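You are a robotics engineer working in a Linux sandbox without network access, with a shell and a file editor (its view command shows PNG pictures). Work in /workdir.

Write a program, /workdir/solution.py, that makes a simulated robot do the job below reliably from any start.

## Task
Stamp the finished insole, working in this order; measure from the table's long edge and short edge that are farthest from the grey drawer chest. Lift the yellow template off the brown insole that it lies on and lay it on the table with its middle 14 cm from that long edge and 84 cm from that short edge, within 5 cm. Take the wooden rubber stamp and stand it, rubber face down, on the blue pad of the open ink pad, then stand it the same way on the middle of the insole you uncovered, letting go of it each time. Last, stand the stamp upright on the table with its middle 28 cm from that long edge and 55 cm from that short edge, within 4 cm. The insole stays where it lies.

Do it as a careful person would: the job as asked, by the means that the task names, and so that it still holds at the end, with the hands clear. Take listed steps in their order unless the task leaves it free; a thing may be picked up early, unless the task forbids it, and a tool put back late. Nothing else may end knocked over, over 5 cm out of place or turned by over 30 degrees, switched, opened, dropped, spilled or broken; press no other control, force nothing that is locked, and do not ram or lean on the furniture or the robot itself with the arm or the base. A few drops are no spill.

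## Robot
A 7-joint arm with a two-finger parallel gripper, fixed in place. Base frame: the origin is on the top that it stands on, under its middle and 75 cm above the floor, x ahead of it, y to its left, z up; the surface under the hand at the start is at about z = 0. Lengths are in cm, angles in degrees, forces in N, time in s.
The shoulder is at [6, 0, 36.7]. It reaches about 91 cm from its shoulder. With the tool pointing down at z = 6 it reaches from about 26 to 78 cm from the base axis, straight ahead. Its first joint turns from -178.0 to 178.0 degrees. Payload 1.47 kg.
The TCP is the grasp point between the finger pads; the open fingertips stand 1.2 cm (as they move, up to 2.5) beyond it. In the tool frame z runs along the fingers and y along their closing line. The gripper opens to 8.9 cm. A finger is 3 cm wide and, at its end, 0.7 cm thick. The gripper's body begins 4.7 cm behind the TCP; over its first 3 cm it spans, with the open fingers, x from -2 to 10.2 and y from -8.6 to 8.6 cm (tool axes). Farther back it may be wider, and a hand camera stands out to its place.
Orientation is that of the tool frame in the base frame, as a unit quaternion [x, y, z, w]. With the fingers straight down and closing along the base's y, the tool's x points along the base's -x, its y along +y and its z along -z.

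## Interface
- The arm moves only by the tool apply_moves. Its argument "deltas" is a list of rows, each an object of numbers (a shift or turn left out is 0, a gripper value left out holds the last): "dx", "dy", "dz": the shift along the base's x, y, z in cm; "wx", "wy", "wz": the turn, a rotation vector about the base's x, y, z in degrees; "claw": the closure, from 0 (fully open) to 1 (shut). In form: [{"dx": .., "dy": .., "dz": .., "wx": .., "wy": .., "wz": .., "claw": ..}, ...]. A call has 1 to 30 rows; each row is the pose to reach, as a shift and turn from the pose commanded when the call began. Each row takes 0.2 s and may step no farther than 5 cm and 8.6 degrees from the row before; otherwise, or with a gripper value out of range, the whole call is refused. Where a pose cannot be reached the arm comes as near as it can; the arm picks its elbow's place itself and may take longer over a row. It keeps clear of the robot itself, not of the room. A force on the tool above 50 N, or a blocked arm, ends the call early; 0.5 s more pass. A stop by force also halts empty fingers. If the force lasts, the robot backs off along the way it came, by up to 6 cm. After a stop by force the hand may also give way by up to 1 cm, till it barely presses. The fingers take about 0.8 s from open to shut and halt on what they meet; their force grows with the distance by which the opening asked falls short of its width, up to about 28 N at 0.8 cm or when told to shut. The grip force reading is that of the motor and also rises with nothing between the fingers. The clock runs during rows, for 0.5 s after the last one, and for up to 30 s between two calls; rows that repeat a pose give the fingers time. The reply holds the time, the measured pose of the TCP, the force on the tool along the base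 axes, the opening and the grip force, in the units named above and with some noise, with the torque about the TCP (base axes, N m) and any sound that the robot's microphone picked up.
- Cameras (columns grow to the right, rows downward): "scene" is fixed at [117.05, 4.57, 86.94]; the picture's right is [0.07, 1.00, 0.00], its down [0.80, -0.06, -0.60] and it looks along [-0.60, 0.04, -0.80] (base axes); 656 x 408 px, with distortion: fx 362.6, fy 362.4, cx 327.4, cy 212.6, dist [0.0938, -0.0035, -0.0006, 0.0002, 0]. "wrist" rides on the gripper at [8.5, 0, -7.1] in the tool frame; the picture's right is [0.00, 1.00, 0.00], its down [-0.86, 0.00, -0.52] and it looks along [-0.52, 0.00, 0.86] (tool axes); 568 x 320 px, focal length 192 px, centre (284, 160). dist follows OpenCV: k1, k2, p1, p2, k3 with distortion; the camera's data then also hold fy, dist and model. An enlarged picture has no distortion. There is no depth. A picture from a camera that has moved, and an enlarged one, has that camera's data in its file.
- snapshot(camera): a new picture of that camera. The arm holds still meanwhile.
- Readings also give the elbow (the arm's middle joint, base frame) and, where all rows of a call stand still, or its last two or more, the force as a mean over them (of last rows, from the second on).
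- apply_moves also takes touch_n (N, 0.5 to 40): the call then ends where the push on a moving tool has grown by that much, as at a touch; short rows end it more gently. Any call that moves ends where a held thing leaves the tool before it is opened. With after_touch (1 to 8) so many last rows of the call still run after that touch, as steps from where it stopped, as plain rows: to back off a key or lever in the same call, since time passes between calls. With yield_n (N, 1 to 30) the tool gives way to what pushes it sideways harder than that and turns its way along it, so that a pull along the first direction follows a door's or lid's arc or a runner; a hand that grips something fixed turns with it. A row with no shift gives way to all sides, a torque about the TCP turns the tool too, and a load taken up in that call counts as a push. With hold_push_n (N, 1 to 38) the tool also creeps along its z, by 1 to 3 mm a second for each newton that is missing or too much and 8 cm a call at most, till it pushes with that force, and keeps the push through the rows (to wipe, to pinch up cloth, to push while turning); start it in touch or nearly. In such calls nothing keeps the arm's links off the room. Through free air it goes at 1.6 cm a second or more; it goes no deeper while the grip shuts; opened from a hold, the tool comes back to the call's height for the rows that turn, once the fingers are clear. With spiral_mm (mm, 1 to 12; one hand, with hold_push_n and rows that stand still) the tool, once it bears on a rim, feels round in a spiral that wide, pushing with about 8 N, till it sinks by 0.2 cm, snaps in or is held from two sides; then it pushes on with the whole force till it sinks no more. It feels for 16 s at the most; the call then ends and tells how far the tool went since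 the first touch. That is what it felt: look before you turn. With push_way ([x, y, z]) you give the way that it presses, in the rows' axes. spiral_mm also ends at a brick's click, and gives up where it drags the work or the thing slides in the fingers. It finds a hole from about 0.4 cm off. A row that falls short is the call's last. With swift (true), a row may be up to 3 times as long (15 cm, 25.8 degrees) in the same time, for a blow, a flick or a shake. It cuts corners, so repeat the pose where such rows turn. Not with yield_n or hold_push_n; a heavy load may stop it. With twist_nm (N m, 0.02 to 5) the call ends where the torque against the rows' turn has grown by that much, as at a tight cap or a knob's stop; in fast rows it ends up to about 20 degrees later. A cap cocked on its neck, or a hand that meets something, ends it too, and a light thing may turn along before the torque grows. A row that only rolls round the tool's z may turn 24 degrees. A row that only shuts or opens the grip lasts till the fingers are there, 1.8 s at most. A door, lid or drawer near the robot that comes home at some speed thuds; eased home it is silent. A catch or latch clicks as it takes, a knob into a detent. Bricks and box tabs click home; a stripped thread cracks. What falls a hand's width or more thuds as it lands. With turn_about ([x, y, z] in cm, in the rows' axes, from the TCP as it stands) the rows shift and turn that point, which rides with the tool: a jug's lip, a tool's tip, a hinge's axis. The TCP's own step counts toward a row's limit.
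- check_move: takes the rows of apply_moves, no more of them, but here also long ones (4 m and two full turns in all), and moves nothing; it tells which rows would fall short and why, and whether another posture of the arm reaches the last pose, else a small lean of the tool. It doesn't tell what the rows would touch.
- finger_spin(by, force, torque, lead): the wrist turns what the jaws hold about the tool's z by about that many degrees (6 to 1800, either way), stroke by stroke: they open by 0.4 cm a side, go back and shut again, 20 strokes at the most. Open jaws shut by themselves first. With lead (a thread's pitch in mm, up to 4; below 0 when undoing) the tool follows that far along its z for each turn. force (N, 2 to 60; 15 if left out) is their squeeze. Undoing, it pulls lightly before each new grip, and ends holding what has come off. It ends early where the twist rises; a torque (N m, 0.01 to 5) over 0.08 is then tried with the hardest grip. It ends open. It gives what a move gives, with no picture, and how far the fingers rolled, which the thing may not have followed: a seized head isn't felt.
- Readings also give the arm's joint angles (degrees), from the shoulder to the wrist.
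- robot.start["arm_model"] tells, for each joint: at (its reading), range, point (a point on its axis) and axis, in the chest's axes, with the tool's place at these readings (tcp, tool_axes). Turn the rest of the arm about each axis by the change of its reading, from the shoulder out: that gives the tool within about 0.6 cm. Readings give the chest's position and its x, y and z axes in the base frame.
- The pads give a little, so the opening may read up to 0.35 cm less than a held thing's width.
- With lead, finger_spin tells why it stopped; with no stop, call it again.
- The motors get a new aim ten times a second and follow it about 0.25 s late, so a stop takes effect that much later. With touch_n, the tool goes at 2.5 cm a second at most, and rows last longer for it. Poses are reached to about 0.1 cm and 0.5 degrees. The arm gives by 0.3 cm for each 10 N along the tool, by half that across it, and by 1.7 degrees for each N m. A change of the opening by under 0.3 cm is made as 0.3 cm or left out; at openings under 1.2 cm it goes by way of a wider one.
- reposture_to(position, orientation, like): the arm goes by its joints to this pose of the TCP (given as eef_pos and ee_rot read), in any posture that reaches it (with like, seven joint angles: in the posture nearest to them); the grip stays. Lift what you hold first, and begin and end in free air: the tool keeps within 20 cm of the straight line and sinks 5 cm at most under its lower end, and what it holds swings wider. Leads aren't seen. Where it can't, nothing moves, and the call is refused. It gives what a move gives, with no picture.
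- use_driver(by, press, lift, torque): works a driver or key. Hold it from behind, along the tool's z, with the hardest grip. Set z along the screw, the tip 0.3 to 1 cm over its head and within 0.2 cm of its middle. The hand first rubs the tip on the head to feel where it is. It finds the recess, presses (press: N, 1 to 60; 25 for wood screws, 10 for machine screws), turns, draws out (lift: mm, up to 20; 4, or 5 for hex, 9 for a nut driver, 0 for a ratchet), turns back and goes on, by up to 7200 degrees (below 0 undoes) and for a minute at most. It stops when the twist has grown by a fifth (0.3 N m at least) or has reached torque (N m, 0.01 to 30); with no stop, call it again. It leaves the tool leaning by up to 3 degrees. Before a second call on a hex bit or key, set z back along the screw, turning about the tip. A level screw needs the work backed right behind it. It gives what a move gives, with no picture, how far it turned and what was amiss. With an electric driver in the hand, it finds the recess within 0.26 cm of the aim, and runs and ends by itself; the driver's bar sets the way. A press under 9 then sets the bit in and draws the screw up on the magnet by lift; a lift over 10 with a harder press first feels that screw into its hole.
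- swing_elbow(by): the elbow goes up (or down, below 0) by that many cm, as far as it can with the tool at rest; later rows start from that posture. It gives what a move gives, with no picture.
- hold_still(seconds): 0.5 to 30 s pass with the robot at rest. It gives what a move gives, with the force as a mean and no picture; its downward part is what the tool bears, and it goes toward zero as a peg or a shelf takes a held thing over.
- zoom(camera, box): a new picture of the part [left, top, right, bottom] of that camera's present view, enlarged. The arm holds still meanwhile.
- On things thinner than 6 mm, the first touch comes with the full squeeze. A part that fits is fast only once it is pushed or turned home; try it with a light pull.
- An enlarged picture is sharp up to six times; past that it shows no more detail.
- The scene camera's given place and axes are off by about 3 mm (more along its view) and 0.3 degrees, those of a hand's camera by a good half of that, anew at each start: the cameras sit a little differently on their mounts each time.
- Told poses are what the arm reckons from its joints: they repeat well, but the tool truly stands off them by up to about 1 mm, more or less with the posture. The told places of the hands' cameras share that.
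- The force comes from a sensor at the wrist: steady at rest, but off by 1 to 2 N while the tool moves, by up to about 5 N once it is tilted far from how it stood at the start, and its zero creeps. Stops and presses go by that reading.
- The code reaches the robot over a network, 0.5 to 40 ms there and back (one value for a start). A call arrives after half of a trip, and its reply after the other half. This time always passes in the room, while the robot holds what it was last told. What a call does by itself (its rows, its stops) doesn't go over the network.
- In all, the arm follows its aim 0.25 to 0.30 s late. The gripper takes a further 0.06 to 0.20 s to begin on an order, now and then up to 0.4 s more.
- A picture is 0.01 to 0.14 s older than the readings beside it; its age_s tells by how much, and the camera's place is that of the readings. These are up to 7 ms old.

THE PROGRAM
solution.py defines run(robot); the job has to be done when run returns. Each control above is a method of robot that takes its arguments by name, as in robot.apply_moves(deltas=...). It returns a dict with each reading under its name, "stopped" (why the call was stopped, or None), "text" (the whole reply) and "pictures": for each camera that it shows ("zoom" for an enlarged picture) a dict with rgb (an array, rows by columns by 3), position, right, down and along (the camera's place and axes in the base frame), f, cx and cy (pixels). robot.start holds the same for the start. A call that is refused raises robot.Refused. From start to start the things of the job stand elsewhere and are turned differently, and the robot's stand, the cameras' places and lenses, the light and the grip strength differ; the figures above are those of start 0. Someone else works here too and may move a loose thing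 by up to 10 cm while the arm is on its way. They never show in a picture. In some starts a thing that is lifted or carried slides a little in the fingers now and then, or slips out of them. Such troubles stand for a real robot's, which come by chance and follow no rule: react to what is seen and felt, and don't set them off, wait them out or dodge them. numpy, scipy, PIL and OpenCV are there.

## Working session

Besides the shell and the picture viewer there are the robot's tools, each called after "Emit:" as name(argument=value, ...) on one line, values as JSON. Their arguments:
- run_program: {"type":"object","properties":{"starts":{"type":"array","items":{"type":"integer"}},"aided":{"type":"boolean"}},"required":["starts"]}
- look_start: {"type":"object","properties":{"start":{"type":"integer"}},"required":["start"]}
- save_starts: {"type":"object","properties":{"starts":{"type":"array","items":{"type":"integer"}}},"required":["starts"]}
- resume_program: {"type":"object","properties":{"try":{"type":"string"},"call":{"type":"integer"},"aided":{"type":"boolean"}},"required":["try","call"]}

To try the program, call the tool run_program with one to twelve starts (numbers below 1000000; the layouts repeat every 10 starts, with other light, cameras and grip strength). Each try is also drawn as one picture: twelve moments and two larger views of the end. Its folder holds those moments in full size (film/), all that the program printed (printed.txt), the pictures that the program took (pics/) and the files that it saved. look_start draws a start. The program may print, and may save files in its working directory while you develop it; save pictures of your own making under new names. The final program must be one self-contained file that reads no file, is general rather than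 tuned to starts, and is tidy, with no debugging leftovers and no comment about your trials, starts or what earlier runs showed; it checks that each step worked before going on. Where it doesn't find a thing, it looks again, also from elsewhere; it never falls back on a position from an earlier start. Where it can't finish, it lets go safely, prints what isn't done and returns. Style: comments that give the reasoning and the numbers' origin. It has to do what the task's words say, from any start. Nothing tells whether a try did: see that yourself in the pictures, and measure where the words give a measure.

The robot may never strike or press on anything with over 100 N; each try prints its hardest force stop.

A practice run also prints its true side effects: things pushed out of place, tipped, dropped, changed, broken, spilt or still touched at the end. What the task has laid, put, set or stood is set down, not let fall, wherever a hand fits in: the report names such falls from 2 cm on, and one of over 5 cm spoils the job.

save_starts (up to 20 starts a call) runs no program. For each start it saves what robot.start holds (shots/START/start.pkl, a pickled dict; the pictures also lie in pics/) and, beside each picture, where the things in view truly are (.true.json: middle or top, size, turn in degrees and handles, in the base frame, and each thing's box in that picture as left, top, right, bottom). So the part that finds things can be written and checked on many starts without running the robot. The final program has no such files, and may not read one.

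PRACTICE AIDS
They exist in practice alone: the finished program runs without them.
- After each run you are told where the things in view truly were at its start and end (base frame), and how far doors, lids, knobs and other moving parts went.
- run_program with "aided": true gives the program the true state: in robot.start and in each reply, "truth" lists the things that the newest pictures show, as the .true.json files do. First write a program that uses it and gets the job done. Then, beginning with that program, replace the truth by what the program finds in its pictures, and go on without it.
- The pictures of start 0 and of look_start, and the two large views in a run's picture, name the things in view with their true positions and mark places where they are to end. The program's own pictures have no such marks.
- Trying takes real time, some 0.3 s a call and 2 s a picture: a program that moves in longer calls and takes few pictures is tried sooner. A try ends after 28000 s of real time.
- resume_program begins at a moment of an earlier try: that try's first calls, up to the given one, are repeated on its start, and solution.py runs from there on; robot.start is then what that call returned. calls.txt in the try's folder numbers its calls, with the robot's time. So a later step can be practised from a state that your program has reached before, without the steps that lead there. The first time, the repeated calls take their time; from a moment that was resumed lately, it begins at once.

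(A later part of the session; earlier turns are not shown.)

```bash
cd /workdir && cat src/a_vis.py
```

```text
"""Stamp the finished insole.

Everything is measured with the wrist camera.  The things of the job are found by
fitting the outline of a small solid model to their colour in the pictures.  They
are carried low and in short steps, and every step is checked by the jaws' opening
and by a picture.  Lengths are in cm, angles in degrees, forces in N.
"""
import itertools
from collections import namedtuple

import cv2
import numpy as np
from scipy import ndimage, optimize
from scipy.spatial.distance import cdist
from scipy.spatial.transform import Rotation


# The task's two places, as distances from the (short, long) edge.
TEMPLATE_PLACE = (84, 14)
STAMP_PLACE = (55, 28)

SHOULDER = np.array([6, 0, 36.7])
WRIST = [0, 0, -24.7]   # in the tool frame, from the arm's model
INSOLE_TOP = 0.8        # the insole's thickness at its middle
TRAVEL_HEIGHT = 21      # of the empty TCP: well over the stacks of insoles, the tallest things in reach
TRIES = 12              # grips per step of the job


class GiveUp(Exception):
    """The job cannot be finished."""


# ---------------------------------------------------------------- geometry

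def frame(position=(0, 0, 0), yaw=0.0, pitch=0.0, roll=0.0):
    """A pose as a 4 x 4 matrix: turned about z, then its own y, then its own x."""
    pose = np.eye(4)
    pose[:3, :3] = Rotation.from_euler('ZYX', [yaw, pitch, roll], degrees=True).as_matrix()
    pose[:3, 3] = position
    return pose


def shifted(pose, by):
    pose = pose.copy()
    pose[:3, 3] += by
    return pose


def placed(pose, points):
    return np.asarray(points) @ pose[:3, :3].T + pose[:3, 3]


def heading(vector):
    return np.degrees(np.arctan2(vector[1], vector[0]))


def direction(angle):
    return np.array([np.cos(np.radians(angle)), np.sin(np.radians(angle)), 0.0])


def wrap(angle, period=360):
    return (angle + period / 2) % period - period / 2


def tilt(pose):
    return np.degrees(np.arccos(np.clip(pose[2, 2], -1, 1)))


def turn_between(a, b):
    """The rotation vector, in the base frame, that turns pose a into pose b."""
    return Rotation.from_matrix(b[:3, :3] @ a[:3, :3].T).as_rotvec(degrees=True)


def box(xs, ys, zs):
    return np.array(list(itertools.product(xs, ys, zs)), float)


def prism(outline, zs):
    return np.array([(x, y, z) for x, y in outline for z in zs], float)


def ramp(value, middle, half_width):
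    """A soft threshold, from -1 below to +1 above."""
    return np.clip((value - middle) / half_width, -1, 1)


# ---------------------------------------------------------------- pictures

def finger_reach(opening):
    """How far the fingertips stand beyond the TCP: they swing on links as they close."""
    return np.interp(opening, [2.6, 4.5, 5.8, 7.1, 8.1, 8.9], [2.53, 2.38, 2.18, 1.87, 1.55, 1.24])


class View:
    """A wrist picture, turned into one map per colour: +1 is that colour, -1 is not, 0 is hidden."""

    def __init__(self, picture, hand, opening, mount_error):
        self.told = np.array([picture[k] for k in ('position', 'right', 'down', 'along')], float)
        self.correct(mount_error)
        self.focal = picture['f']
        self.centre = np.array([picture['cx'], picture['cy']], float)
        self.size = np.array(picture['rgb'].shape[1::-1])

        # The bare table is grey and fills much of every picture: it gives the white balance.
        rgb = cv2.GaussianBlur(picture['rgb'].astype(np.float32), (0, 0), 0.8) + 2
        self.brightness = np.minimum(rgb.mean(2), 255).astype(np.uint8)
        high, low = rgb.max(2), rgb.min(2)
        grey = rgb[(high - low < 0.22 * high) & (low > 50) & (high < 235)]
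        if len(grey) > 2000:
            rgb /= np.median(grey / grey.mean(1, keepdims=True), 0)
        r, g, b = rgb.transpose(2, 0, 1)

        # Two ratios that shade leaves alone.  Typical (yellow, red): table (0, 0), leather
        # (0.165, 0.21), wood (0.27, 0.22), template (0.46, 0.17), floor (0.09, 0.42).  Glare draws
        # a colour straight toward (0, 0).  The thresholds lie half way between neighbours.
        yellow, red = (g - b) / r, (r - g) / r
        lit = np.clip((high - 20) / 16, 0, 1)    # in the dark the ratios are mere grain
        template = np.minimum(ramp(yellow - red, 0.15, 0.06), ramp(r, 60, 15))
        not_template = -cv2.dilate(template, np.ones((5, 5), np.uint8))
        brown = np.minimum(ramp(red, 0.1, 0.04), not_template)
        yellower = np.maximum(ramp(yellow - 0.8 * red, 0.043, 0.025), ramp(yellow, 0.215, 0.03))
        wood = np.minimum(yellower, brown) * lit
        floor = ramp(red - yellow, 0.17, 0.05) * lit
        blue = np.minimum(ramp((b - r) / b, 0.27, 0.08), ramp(b, 35, 10))
        table = np.minimum(ramp(-np.maximum(abs(red), abs(yellow)), -0.11, 0.04), ramp(g, 50, 10))

        self.maps = dict(template=template, wood=wood, floor=floor, table=table,
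                         leather=np.minimum(brown, -floor),
                         blue=blue * (wood < 0))    # the stamp may hide a part of the pad
        self.clear = np.ones_like(table)
        self.hide(self.cover(self.gripper_pieces(hand, opening)) > 0)

    def hide(self, mask):
        for values in (self.clear, *self.maps.values()):
            values[mask] = 0

    def correct(self, mount_error):
        """Shift and turn the camera, in its own axes, from where it is told to be."""
        self.eye = self.told[0] + mount_error[:3] @ self.told[1:]
        self.axes = Rotation.from_rotvec(mount_error[3:], degrees=True).as_matrix().T @ self.told[1:]

    @staticmethod
    def gripper_pieces(hand, opening):
        """The parts of the gripper that stand in the picture, a little oversize."""
        half, tip = opening / 2, finger_reach(opening)
        pieces = [box([-2, 3.7], [-4, 4], [-7, -4.75])]
        for side in (-1, 1):
            pad = box([-1.55, 1.55], [side * (half - 0.1), side * (half + 0.9)], [tip + 0.1, tip - 4.2])
            link = box([-1.4, 1.4], [side * (half + 0.2), side * (half + 1.7)], [tip - 3.6])
            knuckle = box([-1.4, 1.4], [side * (half - 0.3), side * (half + 3.8)], [tip - 8])
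            pieces += [pad, np.vstack([link, knuckle])]
        return [placed(hand, piece) for piece in pieces]

    def project(self, points):
        """Picture coordinates (a pixel's middle is at +0.5); what lies behind lands far outside."""
        local = (points - self.eye) @ self.axes.T
        return local[..., :2] / np.maximum(local[..., 2:], 0.5) * self.focal + self.centre

    def on_plane(self, pixels, height):
        """Where the rays through these pixels meet a level plane."""
        pixels = np.asarray(pixels, float)
        rays = (pixels - self.centre) / self.focal @ self.axes[:2] + self.axes[2]
        return self.eye + rays * (height - self.eye[2]) / np.minimum(rays[..., 2:], -0.05)

    def sample(self, values, points):
        """A map's values where the points appear; 0 outside the picture."""
        col, row = np.moveaxis(self.project(points) - 0.5, -1, 0)
        return ndimage.map_coordinates(values, [row, col], order=1)

    def cover(self, pieces):
        mask = np.zeros(self.size[::-1], np.uint8)
        for piece in pieces:
            fill(mask, self.project(piece), 1)
        return mask


def fill(mask, pixels, value):
    """Paint the convex hull of some picture points, placed to 1/16 pixel."""
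    corners = (np.clip(pixels, -5000, 5000) * 16 - 8).astype(np.int32)
    cv2.fillConvexPoly(mask, cv2.convexHull(corners), value, shift=4)


def calibrate(views):
    """The camera's mount error: with it, each scratch on the table lands on one spot from all views."""
    sift, marks, pairs = cv2.SIFT_create(contrastThreshold=0.005), [], []
    for view in views:
        bare = cv2.erode((view.maps['table'] > 0).astype(np.uint8), np.ones((9, 9), np.uint8))
        points, traits = sift.detectAndCompute(view.brightness, bare)
        if points:
            marks.append((view, cv2.KeyPoint_convert(points) + 0.25, traits))    # SIFT counts half pixels
    for (a, in_a, traits_a), (b, in_b, traits_b) in itertools.combinations(marks, 2):
        # Pair the marks that lie within 3 cm and are each other's best likeness.
        unlike = cdist(traits_a, traits_b) + 1000 * (cdist(a.on_plane(in_a, 0), b.on_plane(in_b, 0)) > 3)
        i, j = np.nonzero((unlike < 250) & (unlike == unlike.min(0)) & (unlike == unlike.min(1)[:, None]))
        pairs.append((a, in_a[i], b, in_b[j]))
    usual = np.array([0.2, 0.2, 0.35, 0.2, 0.2, 0.2])      # the errors that the robot's description gives

    def misfit(error, tolerance):
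        for view in views:
            view.correct(error)
        gaps = (np.linalg.norm(a.on_plane(p, 0) - b.on_plane(q, 0), axis=1) for a, p, b, q in pairs)
        return sum(np.log1p((gap / tolerance) ** 2).sum() for gap in gaps) + 0.5 * ((error / usual) ** 2).sum()

    error = np.zeros(6)
    for tolerance in (0.5, 0.25, 0.12):         # false pairs count for less and less
        error = optimize.minimize(misfit, error, args=tolerance).x
    for view in views:
        view.correct(error)
    return error


# ---------------------------------------------------------------- things

# What an outline says of a pixel, as bits: the colour is welcome there (1), and is missed if absent (2).
BLANK, PRINTED, PLAIN = 0, 1, 3


class Thing:
    """A rigid thing: convex pieces in its own frame, whose origin is the middle of its underside.

    The `solids` have the thing's colour; the `faces`, as (corners, normal, mark), are drawn over
    them when they face the camera.  `rests` lists the (pitch, roll) in which it can lie, `base` is
    the height that it is taken to rest at, and `firmness` tells how much overlap it takes to give
    up a cm of (height, tilt).
    """

    def __init__(self, name, colour, solids, firmness, faces=(), rests=((0, 0),), base=0.0):
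        self.name, self.colour, self.firmness, self.rests = name, colour, firmness, rests
        self.base = self.usual_base = base
        self.parts = [(solid, None, PLAIN) for solid in solids] + list(faces)
        self.pieces = [part[0] for part in self.parts]
        self.points = np.vstack(self.pieces)
        self.cuts = np.cumsum([len(piece) for piece in self.pieces])[:-1]
        self.middle = (self.points.min(0) + self.points.max(0)) / 2
        self.radius = np.linalg.norm(self.points - self.middle, axis=1).max()
        self.pose = None

    def centre(self, pose=None):
        return placed(self.pose if pose is None else pose, self.middle)

    def lowest(self, pose):
        return placed(pose, self.points)[:, 2].min()

    def resting(self, pose, place, height):
        """The pose, shifted so that the middle is over the place and the lowest point at the height."""
        return shifted(pose, [*(place[:2] - self.centre(pose)[:2]), height - self.lowest(pose)])

    def gap(self, a, b):
        """The farthest that any of its points lies apart between two poses."""
        return np.linalg.norm(placed(a, self.points) - placed(b, self.points), axis=1).max()

    def windows(self, views, pose, margin=2.5):
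        """The views that show a fair part of the thing at this pose."""
        return [w for w in (Window(self, view, pose, margin) for view in views) if w.seen > 0.3]

    def match(self, views, pose):
        """From 0 to 1.  Of several views two must agree; in the others it may be behind something."""
        matches = sorted((w.match(pose) for w in self.windows(views, pose)), reverse=True)
        best = (matches + [0.0, 0.0])[:min(len(views), 2)]
        return np.prod(best) ** (1 / len(best))

    def fit(self, views, pose):
        """Move the model from this pose till its outline fits in all views; gives (pose, match)."""
        windows = self.windows(views, pose)
        if not windows:
            return pose, 0.0
        pivot = self.centre(pose)

        def moved(step):
            # Turns are counted by how far they move the rim, so that all six steps are in cm.
            turn = np.eye(4)
            turn[:3, :3] = Rotation.from_rotvec(step[3:] / self.radius).as_matrix()
            trial = shifted(turn @ shifted(pose, -pivot), pivot + step[:3])
            return shifted(trial, [0, 0, self.base + step[2] - self.lowest(trial)])

        def cost(step):
            # An outline tells little of depth and tilt: these stay as guessed unless the views insist.
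            doubt = np.hypot([step[2], np.hypot(step[3], step[4])], 0.2) @ self.firmness
            trial = moved(step)
            return doubt + 0.001 * step @ step - np.mean([w.gain(trial) for w in windows])

        step = np.zeros(6)
        for stride in (1.0, -0.5, 0.25):
            simplex = np.vstack([np.zeros(6), stride * np.diag([1, 1, 0.4, 0.6, 0.6, 1])])
            step = optimize.minimize(cost, step, method='Nelder-Mead', options=dict(
                initial_simplex=step + simplex, maxfev=220, xatol=0.02, fatol=1e-3)).x
        match = self.match(views, moved(step))
        # Heights read up to 1 cm low or 0.3 cm high; within that it rests where it is taken to.
        step[2] = 0 if -1 < step[2] < 0.3 else max(step[2] + 0.3, -self.base)
        return moved(step), match

    def search(self, views, within, rivals=()):
        """Try every way of resting on every patch of the thing's colour; gives the best (pose, match)."""
        self.base, patches, fits = self.usual_base, [], list(rivals)
        for view in views:
            count, _, stats, centres = cv2.connectedComponentsWithStats(
                (view.maps[self.colour] > 0).astype(np.uint8))
            for area, pixel in zip(stats[1:count, cv2.CC_STAT_AREA], centres[1:count] + 0.5):
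                place = view.on_plane(pixel, self.base + self.middle[2])
                radius = np.sqrt(area / np.pi) * ((place - view.eye) @ view.axes[2]) / view.focal
                if within(place) and 0.2 < radius / self.radius < 1.0:
                    patches.append((view, pixel))
        for rest in self.rests:
            guesses = [guess for patch in patches for guess in self.guesses(views, *patch, *rest)]
            fits += [self.fit(views, pose) for _, pose in sorted(guesses, key=lambda guess: -guess[0])[:4]]
        # A label asks for no colour, so a lying stamp can fit an upright one's outline as well as
        # the right model does.  One that does lie fits better by about 0.3; half of that decides.
        return max(fits, key=lambda fit: fit[1] - 0.15 * (tilt(fit[0]) > 30), default=(None, 0.0))

    def guesses(self, views, view, pixel, pitch, roll):
        """The two yaws that suit a patch best, as (gain, pose)."""
        place = view.on_plane(pixel, self.base + self.middle[2])
        level = self.resting(frame(), place, self.base)
        own = Window(self, view, level, self.radius)
        windows, tried = self.windows(views, level, self.radius), []
        for yaw in range(0, 360, 15):
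            pose = self.resting(frame(yaw=yaw, pitch=pitch, roll=roll), place, self.base)
            height = self.centre(pose)[2]
            pose = shifted(pose, view.on_plane(pixel, height) - view.on_plane(own.centroid(pose), height))
            tried.append((sum(w.gain(pose) for w in windows), pose))
        return sorted(tried, key=lambda guess: -guess[0])[:2]


class Window:
    """The part of a view around a thing, rescaled so that the thing is about 130 pixels long."""

    def __init__(self, thing, view, pose, margin):
        self.thing, self.view = thing, view
        pixels = view.project(placed(pose, thing.points))
        per_cm = view.focal / max((thing.centre(pose) - view.eye) @ view.axes[2], 5)
        self.scale = 65 / (thing.radius * per_cm)
        self.corner = np.maximum(pixels.min(0) - margin * per_cm, -view.size)
        far = np.minimum(pixels.max(0) + margin * per_cm, 2 * view.size)
        size = np.clip((far - self.corner) * self.scale, 1, 600).astype(int)
        warp = np.c_[np.eye(2) * self.scale, (0.5 - self.corner) * self.scale - 0.5]
        values = cv2.warpAffine(view.maps[thing.colour], warp, tuple(size))
        self.hits, self.misses = np.maximum(values, 0), np.maximum(-values, 0)
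        inside = self.draw(pose) > 0
        self.area = max(inside.sum(), 1)
        self.seen = (values[inside] != 0).sum() / self.area

    def draw(self, pose):
        pixels = (self.view.project(placed(pose, self.thing.points)) - self.corner) * self.scale
        mask = np.zeros(self.hits.shape, np.uint8)
        eye = (self.view.eye - pose[:3, 3]) @ pose[:3, :3]
        for (corners, normal, mark), piece in zip(self.thing.parts, np.split(pixels, self.thing.cuts)):
            if normal is None or (eye - corners[0]) @ normal > 0:
                fill(mask, piece, mark)
        return mask

    def centroid(self, pose):
        moments = cv2.moments(self.draw(pose))    # printed faces weigh a third
        return np.array([moments['m10'], moments['m01']]) / max(moments['m00'], 1) / self.scale + self.corner

    def counts(self, mask):
        """The colour inside the outline, and the lack of it on the plain pieces."""
        return [cv2.sumElems(cv2.copyTo(values, part))[0]
                for values, part in ((self.hits, mask), (self.misses, mask & 2))]

    def gain(self, pose):
        hits, misses = self.counts(self.draw(pose))
        return (hits - misses) / self.area

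    def match(self, pose):
        """Overlap over union of model and colour, the colour taken from a band round the model."""
        mask = self.draw(pose)
        hits, misses = self.counts(mask)
        around, _ = self.counts(cv2.dilate(mask, np.ones((25, 25), np.uint8)))
        return hits / max(around + misses, 0.15 * self.area)


class Hold:
    """Watches a held thing.  The camera rides with the hand, so its outline must stay put."""

    def __init__(self, thing, view, hand):
        self.colour, self.first = thing.colour, view
        self.per_cm = view.focal / ((thing.centre() - view.eye) @ view.axes[2])
        outside = view.cover([placed(thing.pose, piece) for piece in thing.pieces]) == 0
        distance = ndimage.distance_transform_edt(outside) / self.per_cm
        self.outline, self.watched = distance < 0.3, distance < 1.5
        self.jaws = view.cover([placed(hand, box([-1.7, 1.7], [-2, 2], [-2.5, 0.8]))]) > 0

    def slide(self, view):
        """How far the outline has moved across the line of sight since the grip closed."""
        farthest = 0.0
        for one, other in ((self.first, view), (view, self.first)):
            there = ndimage.binary_opening((one.maps[self.colour] > 0.5) & self.watched, np.ones((5, 5)))
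            # Between the jaws shade spoils the thing's colour: only bare table shows that it is gone.
            gone = np.where(self.jaws, other.maps['table'], -other.maps[self.colour])
            depth = ndimage.distance_transform_edt(ndimage.uniform_filter(gone, 3) > 0.3)
            farthest = max(farthest, depth[there].max(initial=0))
        return farthest / self.per_cm


def make_template():
    """A plate with the shape of a foot that stands on four bent lugs; x runs from toe to heel."""
    plate = [
        [(-11.45, 0), (-11, 1.5), (-10, 2.6), (-8, 3.6), (-6, 3.95), (-4, 3.7), (-0.5, 2.3),
         (-0.5, -1.7), (-4, -3.3), (-6, -3.75), (-8, -3.55), (-10, -2.8), (-11, -1.7)],
        [(-0.5, 2.3), (1.5, 1.95), (1.5, -1.4), (-0.5, -1.7)],
        [(1.5, 1.95), (9.5, 2.05), (10.7, 1.5), (11.35, 0.1), (10.8, -1.3), (9.5, -1.85), (1.5, -1.4)]]
    lugs = [                                    # the root at the plate, and the foot
        ([(-9, 3), (-4.8, 3.5)], [(-9.1, 4.15), (-7, 4.9), (-4.8, 5)]),
        ([(-5.7, -3.3), (-1.6, -2)], [(-5.7, -4.8), (-4.2, -4.65), (-1.6, -3.7)]),
        ([(4.4, 1.9), (6.45, 1.9)], [(4.4, 3.75), (6.45, 3.75)]),
        ([(5.25, -1.5), (7.9, -1.7)], [(5.3, -3.25), (7.9, -3.5)])]
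    return Thing('template', 'template',
                 [prism(part, (0.9, 1.15)) for part in plate]
                 + [np.vstack([prism(root, [1.1]), prism(foot, (0, 0.95))]) for root, foot in lugs],
                 firmness=(0.005, 0.0))


def make_stamp():
    """A block with a turned handle; x runs along the block, and one of its long sides bears a label."""
    circle = np.array([direction(a)[:2] for a in range(0, 360, 36)])
    rings = [prism(circle * radius, [z]) for z, radius in
             ((2.0, 0.9), (3.2, 0.6), (4.6, 0.7), (5.9, 1.3), (6.9, 1.4), (7.7, 0.9))]
    handle = [np.vstack(rings[0:2]), np.vstack(rings[1:3]), np.vstack(rings[2:])]
    xs, ys, zs = [-3.05, 3.05], [-1.37, 1.37], [0.35, 2]      # the rubber takes the lowest 0.35 cm
    faces = [(box(xs, ys, [2]), (0, 0, 1), PLAIN), (box(xs, ys, [0]), (0, 0, -1), BLANK)]
    faces += [(box([x], ys, zs), (x, 0, 0), PLAIN) for x in xs]
    faces += [(box(xs, [y], zs), (0, y, 0), PRINTED) for y in ys]
    # Upright, on a long side, or on one end of the block with the knob on the table.
    return Thing('stamp', 'wood', handle, firmness=(0.015, 0.02), faces=faces, rests=((0, 0), (0, 90), (110, 0)))


def make_pad():
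    """The blue felt alone, which lies 1.4 cm above the table in its case."""
    return Thing('ink pad', 'blue', [box([-4.8, 4.8], [-2.9, 2.9], [0])], firmness=(1, 1), base=1.4)
```

```bash
cd /workdir && cat src/b_map.py src/dev.py src/dev_inj.py mk.sh lg.sh sm.sh
```

```text
def measure_insole(view, near):
    """The whole, single insole nearest to a place, as a flat Thing with x along it; or None."""
    offsets = np.arange(-28, 28, 0.2)
    grid = np.stack(np.broadcast_arrays(near[0] + offsets[:, None], near[1] + offsets, INSOLE_TOP), -1)
    labels, count = ndimage.label(
        ndimage.binary_opening(view.sample(view.maps['leather'], grid) > 0, iterations=3))
    cut_off = labels[ndimage.binary_dilation(view.sample(view.clear, grid) < 0.5, iterations=3)]
    patches = [grid[labels == k] for k in range(1, count + 1) if k not in cut_off]
    for patch in sorted(patches, key=lambda patch: np.linalg.norm(patch.mean(0) - near)):
        pose = frame(patch.mean(0), heading(np.linalg.eigh(np.cov(patch[:, :2].T))[1][:, 1]))
        local = placed(np.linalg.inv(pose), patch)
        pose = pose @ frame((local.min(0) + local.max(0)) / 2)
        local = placed(np.linalg.inv(pose), patch)[:, :2].astype(np.float32)
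        length, width = np.ptp(local, axis=0)
        # An insole is about 25 by 9 cm, and one that lay under the template is close to that place.
        if 22 < length < 29 and 7.5 < width < 11 and np.linalg.norm(pose[:3, 3] - near) < 17:
            slices = [local[abs(local[:, 0] - x) < length / 16] for x in np.arange(-4, 5) * length / 9]
            insole = Thing('insole', 'leather', [prism(cv2.convexHull(part)[:, 0], [0]) for part in slices],
                           firmness=(1, 1), base=INSOLE_TOP)
            insole.pose = pose
            return insole
    return None


# ---------------------------------------------------------------- the table

def find_corner(views):
    """The corner that the task measures from, with x out over the short edge and y over the long one.

    The grey drawer chest stands behind the robot and to its right, so the edges meant are the long
    one on the robot's left and the short one ahead.  They show as grey table beside red floor.
    """
    points = []
    for view in views:
        table, floor = (cv2.morphologyEx((view.maps[name] > 0).astype(np.uint8), cv2.MORPH_OPEN,
                                         np.ones((5, 5), np.uint8)) for name in ('table', 'floor'))
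        rim = table > cv2.erode(table, np.ones((3, 3), np.uint8))
        rows, cols = np.nonzero(rim & (cv2.dilate(floor, np.ones((7, 7), np.uint8)) > 0))
        points.append(view.on_plane(np.c_[cols, rows] + 0.5, 0))
    points = np.vstack(points)

    def edge(normal):
        """The fullest line across this normal: (its points, its offset)."""
        offsets = points @ normal
        bins = np.arange(15, 150, 0.25)
        counts = np.convolve(np.histogram(offsets, bins)[0], np.ones(3), 'same')
        return counts.max(), bins[counts.argmax()] + 0.125

    yaw = max(np.arange(-30, 30, 0.25), key=lambda a: edge(direction(a))[0] + edge(direction(a + 90))[0])
    (on_short, x), (on_long, y) = edge(direction(yaw)), edge(direction(yaw + 90))
    return frame(yaw=yaw) @ frame((x, y, 0)) if min(on_short, on_long) > 30 else None


class Clutter:
    """Where other things may stand on the table, in cells of 1 cm.

    Space counts as free once a picture has shown table, floor or a thing of the job through it.
    What is left after views from several sides holds everything else, with room to spare.
    """

    def __init__(self):
        self.cells = np.moveaxis(np.mgrid[0:110, -50:50, 0.3:19], 0, -1).astype(np.float32)
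        self.looks = np.zeros(self.cells.shape[:3], int)
        self.free = np.zeros(self.cells.shape[:3], bool)
        self.height = np.zeros(self.cells.shape[:2])

    def carve(self, view):
        through = np.maximum.reduce([view.maps[k] for k in ('table', 'floor', 'template', 'wood')]) > 0
        # Closing mends the seams between these colours; opening drops their specks on the stacks.
        through = cv2.morphologyEx(through.astype(np.uint8), cv2.MORPH_CLOSE, np.ones((3, 3), np.uint8))
        through = cv2.morphologyEx(through, cv2.MORPH_OPEN, np.ones((5, 5), np.uint8))
        state = view.sample((1.0 + through) * view.clear, self.cells)
        self.looks += state > 0.9
        self.free |= state > 1.9
        self.update()

    def exempt(self, thing):
        """Take out a thing that is known to be flat."""
        self.free[ndimage.binary_dilation(self.footprint(thing), iterations=2)] = True
        self.update()

    def update(self, beside=None):
        """Renew the heights; `beside` is a thing of the job that is to count as clutter for now."""
        # Nothing floats: a cell needs another under it, and things overhang by 45 degrees at most.
        solid = ~self.free
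        for k in range(1, solid.shape[2]):
            solid[:, :, k] &= ndimage.maximum_filter(solid[:, :, k - 1], 3)
        solid &= self.looks >= 2
        self.height = (solid * (self.cells[..., 2] + 0.7)).max(2)
        if beside:
            top = placed(beside.pose, beside.points)[:, 2].max()
            self.height = np.maximum(self.height, top * self.footprint(beside))
        self.close, self.near = (ndimage.maximum_filter(self.height, size) for size in (3, 9))

    def index(self, points):
        cells = np.rint(points[..., :2] - self.cells[0, 0, 0, :2]).astype(int)
        return tuple(np.moveaxis(np.clip(cells, 0, np.array(self.height.shape) - 1), -1, 0))

    def footprint(self, thing):
        mask = np.zeros(self.height.shape, np.uint8)
        for piece in thing.pieces:
            fill(mask, np.transpose(self.index(placed(thing.pose, piece)))[:, ::-1] + 0.5, 1)
        return mask > 0

    def risk(self, points):
        """A cost for having these points where they are: high within 1 cm of a thing, low within 4 cm."""
        at, z = self.index(points), points[:, 2]
        close, near = (np.clip(top + (top > 0) - z, 0, 3).sum() for top in (self.close[at], self.near[at]))
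        return 0.5 * close + 0.1 * near + 20 * np.clip(-z, 0, 1).sum()


# ======== dev harness
import pickle as _pk, builtins as _b, traceback as _tb
_LOG=open('log.txt','w',buffering=1)
def L(*a): _b.print(*a,file=_LOG)
def print(*a): L('!!',*a); _b.print(*a)
class Proxy:
    def __init__(s,r):
        s._r=r; s.start=r.start; s.Refused=r.Refused; s.T={}; s.n=0; s.c=0; s.last=r.start; s.note(r.start)
    def note(s,r):
        for t in r.get('truth',[]):
            n=t['name']+('_top' if 'top' in t else '')
            if n in('right marking template','rubber stamp','ink pad_top','right insole'):
                c=np.array(t.get('centre',t.get('top')))
                if n not in s.T or np.linalg.norm(c-s.T[n][0])>0.15 or abs(wrap(t['yaw']-s.T[n][1]))>2 or t.get('tilt')!=s.T[n][2]: L('      *',n[-8:],c,t['yaw'],t.get('tilt'))
                s.T[n]=(c,t['yaw'],t.get('tilt'))
    def __getattr__(s,k):
        def f(**kw):
            s.c+=1; r=getattr(s._r,k)(**kw)
            if 'eef_pos' in r:
                s.last=r; H=frame(r['eef_pos']); H[:3,:3]=Rotation.from_quat(r['ee_rot']).as_matrix()
                L('  #%d'%s.c,k[:5],r['t'],r['eef_pos'],'y%.0f l%.0f'%(hand_yaw(H),180-tilt(H)),'F',r['wrist_force'],'w',r['grip_width'],r['grip_force'],'j',np.round(r['joint angles']).astype(int).tolist(),'E',np.round(r['elbow']).astype(int).tolist(),r['text'][:120].split('\n')[0] if k=='swing_elbow' else '',(r['stopped'] or '')[:90],[x for x in r if 'out of reach' in x or 'sound' in x])
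            if k=='check_move': L('  #%d'%s.c,'check',r['text'][:150].replace('\n',' '))
            s.note(r)
            if k=='snapshot':
                _pk.dump(dict(pic=r['pictures']['wrist'],T=dict(s.T),p=s.last['eef_pos'],q=s.last['ee_rot'],w=s.last['grip_width']),open(f'd{s.n:03d}_pic.pkl','wb')); L('  #%d'%s.c,'pic',s.n); s.n+=1
            return r
        return f
def _ps(th,p):
    return 'None' if p is None else '%s ypr%s tilt %.0f'%(th.centre(p).round(2),Rotation.from_matrix(p[:3,:3]).as_euler('ZYX',degrees=True).round(),tilt(p))
def _hs(p): return 'None' if p is None else '%s y%.0f l%.0f'%(p[:3,3].round(1),hand_yaw(p),180-tilt(p))
def _wrap(cls,name,show):
    old=getattr(cls,name)
    def new(self,*a,**k):
        r=old(self,*a,**k); m=show(self,a,r)
        if m: L(name.upper(),m)
        return r
    setattr(cls,name,new)
_wrap(Thing,'search',lambda s,a,r:(s.name,_ps(s,r[0]),round(float(r[1]),2)))
_wrap(Job,'update',lambda s,a,r:(a[0].name,_ps(a[0],a[0].pose),round(float(a[0].match(a[1],a[0].pose)),2)))
_wrap(Job,'plan',lambda s,a,r:(_hs(r[0]),_ps(a[0],r[1])))
_wrap(Job,'take',lambda s,a,r:(bool(r),_ps(a[0],a[0].pose)))
_wrap(Job,'survey',lambda s,a,r:(s.corner[:2,3].round(2),_ps(s.template,s.template_goal)))
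_wrap(Job,'find_insole',lambda s,a,r:_ps(s.insole,s.insole.pose))
_wrap(Job,'bring',lambda s,a,r:('done',a[0].name,round(min(a[0].gap(a[0].pose,(a[2].pose@g if len(a)>2 else g)) for g in a[1]),2)))
_wrap(Hold,'slide',lambda s,a,r:'%.2f'%r)
_wrap(Thing,'match',lambda s,a,r:(s.name,round(float(r),2)) if len(a[0])==1 and a[1] is s.pose and (s.name in('stamp','template') or r<0.75) else None)
_run=run
def run(robot):
    try: _run(Proxy(robot))
    except Exception: L(_tb.format_exc()); raise

# ======== provoke drops and slides at awkward places
import random as _rnd
_S=dict(job=None,left=4,thing=None)
_oi=Job.__init__
def _ni(s,r): _oi(s,r); _S['job']=s; _rnd.seed(int(r.start['pictures']['wrist']['rgb'].sum()))
Job.__init__=_ni
_oc=Job.convey
def _nc(s,thing,*a,**k):
    _S['thing']=thing if tilt(thing.pose)<15 else None; _S['held']=np.linalg.inv(s.hand.pose)@thing.pose
    try: return _oc(s,thing,*a,**k)
    finally: _S['thing']=None
Job.convey=_nc
_om=Hand.move
def _nm(h,*goals,**k):
    j=_S['job']; th=_S['thing']
    if k.get('pace')==1.2 and th is j.stamp and _S['left']>0:
        f=_rnd.random(); mid=between(h.pose,goals[0],0.3,2); mid=mid[int(f*(len(mid)-1))]
        c=th.centre(mid@_S['held']); lp=abs(placed(np.linalg.inv(j.pad.pose),c))[:2]; li=abs(placed(np.linalg.inv(j.insole.pose),c))[:2]
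        edge=1.5>max(lp[0]-5.3,lp[1]-3.4)>-1.5 or (lp[0]<5.3 and 3.4<lp[1]<11)
        edge2=1.2>max(li[0]-12.5,li[1]-3.8)>-1.2
        if (edge and _rnd.random()<0.8) or (edge2 and _rnd.random()<0.5):
            _S['left']-=1; _om(h,mid,**k); w=h.opening
            if _rnd.random()<0.7:
                L('INJECT drop',c.round(1),'pad' if edge else 'insole'); h.jaws(w+0.45); h.jaws(0); return _om(h,*goals,**k) if h.opening>1 else False
            L('INJECT slide',c.round(1),'pad' if edge else 'insole'); top=h.pose.copy(); j.lower(4); low=h.pose[2,3]
            h.jaws(w+0.5); _om(h,shifted(h.pose,[0,0,min(top[2,3]-low-0.1,2.9)]),pace=1); h.jaws(0); _om(h,top,pace=1)
    return _om(h,*goals,**k)
Hand.move=_nm
cd /workdir; cat src/a_vis.py src/b_map.py src/c_job.py > clean.py; cat clean.py "$@" > solution.py; python3 -c "compile(open('solution.py').read(),'s','exec')"
# lg.sh run from-pattern
sed -n "/$2/,\$p" $1/log.txt | sed 's/ j \[[^]]*\] E \[[^]]*\]//; s/ *\[\]$//; s/ apply [0-9.]*//' | grep -v -e ' pic ' -e 'check every' -e swing -e ', 2[01]\.[0-9]*\] y' -e '^SEARCH' | cut -c1-125
# condensed log: sm.sh run
grep -v -e '^  #' -e '^      \*' -e '^SEARCH' $1/log.txt | awk '/^SLIDE/{s=s" "$2;next}{if(s){print "  slide"s;s=""}print}' | cut -c1-150
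```

```bash
cd /workdir && sed -n '68,100p' runs/019_start23/log.txt | cut -c1-260; ls runs/019_start23
```

```text
  #44 pic 13
  #45 apply 62.0 [43.48, 20.22, 20.94] y293 l15 F [-1.0, 0.2, 0.0] w 8.88 0.1 j [58, 3, -35, 135, 24, 45, -108] E [12, 3, 66]   []
  #46 pic 14
UPDATE ('template', '[30.91 21.64  0.72] ypr[112.   0.  -2.] tilt 2', 0.96)
BRING ('done', 'template', np.float64(0.34))
  #47 apply 64.4 [39.76, 20.14, 25.74] y246 l15 F [-0.6, 0.1, 0.5] w 8.88 0.0 j [52, -18, -25, 150, 3, 34, -41] E [5, -5, 66]   []
  #48 apply 66.1 [37.35, 20.16, 29.06] y213 l15 F [-0.7, 0.5, 0.2] w 8.88 0.0 j [40, -27, -7, 154, -5, 38, 3] E [0, -6, 65]   []
  #49 pic 15
FIND_INSOLE [47.89 18.93  0.8 ] ypr[91.  0.  0.] tilt 0
  #50 apply 69.1 [63.51, 26.5, 22.86] y199 l15 F [-0.5, 0.0, 0.6] w 8.88 0.1 j [34, 28, -10, 102, 5, 36, 4] E [22, 9, 60]   []
  #51 apply 70.2 [71.04, 28.09, 21.01] y195 l15 F [-0.3, -0.2, 0.4] w 8.88 0.0 j [32, 44, -12, 78, 8, 45, 5] E [27, 12, 54]   []
  #52 pic 16
  #53 apply 73.0 [76.48, 7.01, 20.91] y194 l15 F [-0.3, 0.3, 0.3] w 8.88 0.1 j [12, 44, -9, 78, 12, 44, -16] E [30, 4, 54]   []
  #54 pic 17
UPDATE ('stamp', '[79.61 19.02  3.87] ypr[32. -0.  1.] tilt 1', 0.9)
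  #55 check every row is in reach
PLAN ('[79.8 19.1  6.2] y200 l30', '[48.92 -0.19  5.26] ypr[-0. -0. -0.] tilt 0')
  #56 apply 75.5 [76.5, 6.88, 20.92] y194 l15 F [-0.7, 0.4, 0.3] w 6.19 0.1 j [11, 44, -9, 78, 12, 44, -16] E [30, 4, 54]   []
  #57 apply 77.7 [77.04, 17.92, 20.99] y200 l30 F [-1.6, -0.3, 1.1] w 6.19 0.1 j [17, 42, -4, 89, 14, 20, -17] E [29, 7, 55]   []
  #58 apply 82.8 [76.97, 18.09, 11.49] y200 l30 F [-0.7, -0.2, 0.7] w 6.19 0.0 j [15, 53, 0, 87, 15, 11, -19] E [32, 7, 50]   []
  #59 pic 18
MATCH ('stamp', 0.81)
  #60 apply 86.3 [79.9, 19.11, 6.18] y200 l30 F [-0.9, -0.5, 1.0] w 6.19 0.0 j [15, 65, 0, 72, 14, 13, -18] E [34, 7, 44]   []
  #61 apply 87.7 [79.87, 19.12, 6.14] y200 l30 F [-0.9, -0.2, 1.2] w 2.6 23.1 j [15, 65, 0, 72, 14, 13, -18] E [34, 7, 44]   []
TAKE (True, '[79.62 19.06  3.86] ypr[32. -0.  1.] tilt 1')
  #62 pic 19
  #63 apply 88.9 [79.76, 19.14, 9.37] y200 l30 F [-0.8, 0.1, 0.0] w 2.6 23.2 j [16, 61, -2, 75, 16, 15, -19] E [33, 8, 46]   []
      * er stamp [79.6 19.1  7. ] 31.0 0
  #64 pic 20
SLIDE 0.00
MATCH ('ink pad', 0.0)
MATCH ('insole', 0.0)
  #65 apply 90.2 [76.79, 17.16, 9.37] y197 l30 F [-0.7, -0.1, 0.1] w 2.6 23.2 j [16, 55, -2, 87, 18, 8, -19] E [32, 7, 49]   []
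calls.txt
d000_pic.pkl
d001_pic.pkl
d002_pic.pkl
d003_pic.pkl
d004_pic.pkl
d005_pic.pkl
d006_pic.pkl
d007_pic.pkl
d008_pic.pkl
d009_pic.pkl
d010_pic.pkl
d011_pic.pkl
d012_pic.pkl
d013_pic.pkl
d014_pic.pkl
d015_pic.pkl
d016_pic.pkl
d017_pic.pkl
d018_pic.pkl
d019_pic.pkl
d020_pic.pkl
d021_pic.pkl
d022_pic.pkl
d023_pic.pkl
d024_pic.pkl
d025_pic.pkl
d026_pic.pkl
d027_pic.pkl
d028_pic.pkl
d029_pic.pkl
d030_pic.pkl
d031_pic.pkl
d032_pic.pkl
d033_pic.pkl
d034_pic.pkl
d035_pic.pkl
d036_pic.pkl
d037_pic.pkl
d038_pic.pkl
d039_pic.pkl
d040_pic.pkl
d041_pic.pkl
d042_pic.pkl
d043_pic.pkl
d044_pic.pkl
d045_pic.pkl
d046_pic.pkl
d047_pic.pkl
d048_pic.pkl
d049_pic.pkl
d050_pic.pkl
d051_pic.pkl
d052_pic.pkl
d053_pic.pkl
d054_pic.pkl
d055_pic.pkl
d056_pic.pkl
d057_pic.pkl
d058_pic.pkl
d059_pic.pkl
d060_pic.pkl
d061_pic.pkl
d062_pic.pkl
d063_pic.pkl
d064_pic.pkl
d065_pic.pkl
d066_pic.pkl
d067_pic.pkl
d068_pic.pkl
d069_pic.pkl
d070_pic.pkl
d071_pic.pkl
d072_pic.pkl
d073_pic.pkl
d074_pic.pkl
d075_pic.pkl
d076_pic.pkl
d077_pic.pkl
d078_pic.pkl
d079_pic.pkl
d080_pic.pkl
d081_pic.pkl
d082_pic.pkl
d083_pic.pkl
d084_pic.pkl
d085_pic.pkl
d086_pic.pkl
d087_pic.pkl
d088_pic.pkl
d089_pic.pkl
d090_pic.pkl
d091_pic.pkl
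d092_pic.pkl
d093_pic.pkl
d094_pic.pkl
d095_pic.pkl
d096_pic.pkl
d097_pic.pkl
d098_pic.pkl
d099_pic.pkl
d100_pic.pkl
d101_pic.pkl
d102_pic.pkl
d103_pic.pkl
d104_pic.pkl
d105_pic.pkl
d106_pic.pkl
film
film.png
log.txt
pics
printed.txt
solution.py
```

```bash
cd /workdir && sh lg.sh runs/019_start23 '#78 ' | head -130
```

```text
SLIDE 0.00
MATCH ('ink pad', 0.0)
MATCH ('insole', 0.0)
  #79 [55.31, 3.6, 9.28] y174 l30 F [-0.2, 0.4, 0.4] w 2.6 22.4
      * er stamp [55.2  3.6  7. ] 5.0 1
SLIDE 0.07
MATCH ('ink pad', 0.0)
  #81 [53.85, 2.7, 9.29] y173 l31 F [-0.8, -0.2, 0.2] w 2.6 22.5
      * er stamp [53.7  2.7  7. ] 4.0 1
INJECT drop [53.6  2.8  7. ] pad
  #82 [53.84, 2.71, 9.27] y173 l30 F [-0.8, 0.0, 0.5] w 3.04 0.0
      * er stamp [55.1  2.7  5.5] 12.0 20
  #83 [53.85, 2.71, 9.27] y173 l30 F [-0.5, 0.0, 0.9] w 2.52 23.1
      * er stamp [55.1  2.5  5.5] 11.0 20
  #84 [52.28, 1.69, 9.43] y171 l30 F [0.8, 0.4, 3.0] w 2.52 23.1
      * er stamp [53.5  1.5  5.7] 9.0 19
      *  pad_top [47.9 -1.1  1.4] -179.0 None
SLIDE 0.52
MATCH ('ink pad', 0.0)
  #86 [49.18, -0.17, 9.4] y168 l30 F [1.1, 0.4, 5.5] w 2.52 22.2
      * er stamp [50.5 -0.5  5.6] 6.0 18
      *  pad_top [44.8 -3.1  1.4] -179.0 None
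SLIDE 0.52
MATCH ('ink pad', 0.0)
  #88 [49.12, -0.22, 9.43] y168 l30 F [-0.1, 0.4, 3.3] w 2.52 23.2  stopped in row 3: the force on the tool changed by as muc
      * er stamp [50.4 -0.6  5.7] 6.0 18
  #89 [49.1, -0.27, 9.43] y168 l30 F [-0.4, 0.3, 2.2] w 2.52 22.8  stopped in row 3: the force on the tool changed by as much
      * er stamp [50.4 -0.6  5.7] 6.0 19
  #90 [49.15, -0.26, 9.41] y168 l30 F [-0.2, 0.1, 1.1] w 6.19 0.0
      * er stamp [49.6  0.   5.5] -22.0 0
  #91 [46.24, 0.51, 14.64] y168 l30 F [-0.4, -0.1, 0.8] w 6.19 0.0
UPDATE ('stamp', '[49.53  0.11  5.32] ypr[-24.   1.   1.] tilt 1', 0.93)
UPDATE ('ink pad', '[44.96 -3.18  1.42] ypr[-6. -0. -0.] tilt 0', 0.82)
PLAN ('[49.6  0.1  7.6] y120 l0', '[44.95 -3.16  5.27] ypr[-6. -0. -0.] tilt 0')
  #101 [49.52, -0.05, 13.55] y120 l0 F [0.0, -0.3, 0.6] w 6.19 0.0
MATCH ('stamp', 0.93)
  #103 [49.6, 0.08, 7.69] y120 l0 F [-0.1, 0.3, 0.0] w 6.19 0.0
  #104 [49.6, 0.08, 7.68] y120 l0 F [-0.1, 0.5, 0.2] w 2.65 22.8
TAKE (True, '[49.57  0.15  5.32] ypr[-24.   1.   1.] tilt 1')
  #106 [49.55, 0.07, 8.5] y120 l0 F [-0.8, 0.4, -0.1] w 2.65 23.0
      * er stamp [49.6  0.   6.3] -22.0 0
INJECT drop [49.6  0.2  6.2] pad
  #107 [49.56, 0.06, 8.6] y120 l0 F [-0.6, 0.1, 0.2] w 3.09 0.1
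      * er stamp [49.6  0.   5.5] -25.0 0
  #108 [49.56, 0.06, 8.6] y120 l0 F [-0.7, 0.3, 0.4] w 2.6 23.4
  #109 [49.6, 0.07, 9.43] y120 l0 F [-0.7, -0.4, -0.2] w 2.6 22.5
      * er stamp [49.7  0.   6.3] -25.0 0
SLIDE 0.47
MATCH ('insole', 0.0)
  #111 [47.26, -1.41, 9.49] y129 l0 F [-0.7, -0.6, 0.0] w 2.6 22.8
      * er stamp [47.3 -1.5  6.3] -16.0 1
SLIDE 0.47
  #113 [45.03, -3.22, 9.41] y138 l1 F [-0.1, 0.1, -0.1] w 2.6 23.0
      * er stamp [45.2 -3.4  6.3] -7.0 1
SLIDE 0.55
  #115 [45.01, -3.23, 8.41] y138 l1 F [-0.3, 0.4, -0.1] w 2.6 23.0  stopped in row 5: the force on the tool changed by as muc
      * er stamp [45.1 -3.3  5.3] -7.0 0
  #116 [45.05, -3.26, 8.4] y138 l1 F [-0.8, 0.1, 0.8] w 2.6 22.9  stopped in row 2: the force on the tool changed by as much 
  #117 [45.05, -3.26, 8.39] y138 l1 F [-0.6, 0.4, 0.3] w 6.19 0.0
  #118 [44.92, -3.17, 14.45] y138 l1 F [-0.3, 0.1, 0.0] w 6.19 0.0
UPDATE ('stamp', '[45.03 -3.34  5.3 ] ypr[-5.  0.  1.] tilt 1', 0.87)
UPDATE ('ink pad', '[44.82 -2.96  1.43] ypr[ 2. -0. -0.] tilt 0', 0.68)
BRING ('done', 'stamp', np.float64(0.84))
UPDATE ('stamp', '[45.01 -3.33  5.32] ypr[-8.  0.  2.] tilt 2', 0.86)
PLAN ('[45.  -3.4  7.6] y180 l0', '[47.89 18.93  4.65] ypr[-89.   0.   0.] tilt 0')
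  #133 [44.92, -3.42, 13.55] y180 l0 F [-0.6, 0.1, 0.0] w 6.19 0.1
MATCH ('stamp', 0.84)
  #135 [45.0, -3.38, 7.67] y180 l0 F [-0.4, -0.1, 0.6] w 6.19 0.0
  #136 [45.0, -3.39, 7.68] y180 l0 F [-0.6, -0.1, 0.6] w 2.65 22.8
TAKE (True, '[44.9  -3.3   5.35] ypr[-8.  0.  2.] tilt 2')
  #138 [44.95, -3.47, 9.46] y180 l0 F [-0.8, -0.1, -0.1] w 2.65 22.7
      * er stamp [45.1 -3.4  7. ] -7.0 0
SLIDE 0.07
  #140 [45.53, 0.34, 9.47] y167 l0 F [-0.7, -0.1, -0.1] w 2.65 22.9
      * er stamp [45.7  0.3  7. ] -21.0 0
SLIDE 0.15
  #142 [45.95, 4.06, 9.39] y153 l0 F [-0.2, 0.1, 0.0] w 2.65 23.2
      * er stamp [46.1  4.   7. ] -34.0 0
SLIDE 0.13
  #144 [46.03, 5.14, 9.36] y149 l0 F [-0.8, 0.4, 0.1] w 2.65 23.0
      * er stamp [46.2  5.1  6.9] -38.0 0
INJECT drop [46.   5.3  7.1] pad
  #145 [46.13, 5.18, 9.47] y149 l0 F [-0.4, 0.5, -0.1] w 3.09 0.1
      * er stamp [46.5  4.8  4.2] -45.0 6
  #146 [46.13, 5.17, 9.47] y149 l0 F [-0.5, -0.2, 0.0] w 2.35 22.9
      * er stamp [46.7  4.9  4.2] -45.0 7
  #147 [46.41, 7.75, 9.49] y139 l1 F [-0.7, 0.4, 2.5] w 2.35 22.9
      * er stamp [46.9  7.3  4.2] -55.0 7
      * t insole [50.  21.2  0.5] -97.0 0
SLIDE 1.05
!! The stamp slid in the fingers.
  #149 [46.4, 7.78, 9.49] y139 l1 F [-0.9, -0.8, 1.1] w 2.35 22.5  stopped in row 2: the force on the tool changed by as much
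  #150 [46.4, 7.78, 9.49] y139 l1 F [-0.7, -0.7, 0.7] w 2.35 22.9  stopped in row 2: the force on the tool changed by as much
  #152 [46.42, 7.74, 11.58] y139 l1 F [-0.7, 0.2, -0.2] w 2.35 23.2
      * er stamp [46.9  7.4  6.3] -55.0 7
INJECT drop [46.4  7.9  6.8] pad
  #153 [46.4, 7.7, 11.56] y139 l1 F [-1.0, -0.1, 0.2] w 2.83 0.1
      * er stamp [41.5  5.4  1.7] -66.0 88
  #154 [46.4, 7.7, 11.56] y139 l1 F [-0.9, -0.1, 0.3] w 0.0 17.2
      * er stamp [41.2  5.2  1.4] -66.0 91
!! The stamp slipped out of the fingers.
  #155 [46.4, 7.7, 11.55] y139 l1 F [-0.8, 0.0, 0.3] w 6.19 0.0
  #156 [46.42, 7.77, 17.57] y139 l1 F [-0.9, -0.3, 0.0] w 6.19 0.0
UPDATE ('stamp', '[41.25  5.31  1.48] ypr[-66.  -0.  93.] tilt 93', 0.91)
UPDATE ('stamp', '[41.26  5.3   1.49] ypr[-67.  -0.  93.] tilt 93', 0.91)
PLAN ('[39.2  4.4  3.2] y203 l5', '[60.   18.    1.49] ypr[-73.  -0.  93.] tilt 93')
  #171 [38.67, 4.19, 9.18] y204 l5 F [-0.8, 0.1, 0.7] w 6.19 0.1
MATCH ('stamp', 0.95)
  #173 [39.25, 4.38, 3.14] y204 l5 F [-0.4, 0.2, 0.4] w 6.19 0.1
  #174 [39.21, 4.37, 3.28] y203 l5 F [-1.1, 0.0, 0.5] w 2.69 22.5
TAKE (True, '[41.26  5.26  1.51] ypr[-67.  -0.  93.] tilt 93')
  #176 [39.19, 4.44, 6.41] y203 l5 F [-0.5, -0.1, 0.2] w 2.69 22.6
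      * er stamp [41.2  5.3  4.5] -67.0 91
SLIDE 0.13
MATCH ('insole', 0.0)
  #178 [42.28, 6.49, 6.41] y202 l5 F [-1.2, -0.2, -0.1] w 2.69 22.8
      * er stamp [44.3  7.3  4.5] -69.0 91
SLIDE 0.06
MATCH ('insole', 0.75)
  #180 [45.42, 8.74, 6.46] y201 l6 F [-0.8, 0.0, -0.2] w 2.69 22.5
      * er stamp [47.5  9.5  4.6] -70.0 91
SLIDE 0.12
MATCH ('insole', 0.59)
!! The insole has moved.
  #182 [45.5, 8.7, 3.23] y201 l6 F [-1.1, -0.6, 1.2] w 2.69 22.9  stopped in row 13: the force on the tool changed by as much
      * er stamp [47.5  9.4  1.7] -70.0 98
  #183 [45.49, 8.7, 3.24] y201 l6 F [-1.2, -0.3, 1.0] w 2.69 22.7  stopped in row 2: the force on the tool changed by as much
  #185 [45.47, 8.7, 5.66] y201 l6 F [-0.6, 0.2, 0.5] w 2.69 23.1
      * er stamp [47.5  9.5  4.1] -70.0 98
SLIDE 0.05
```

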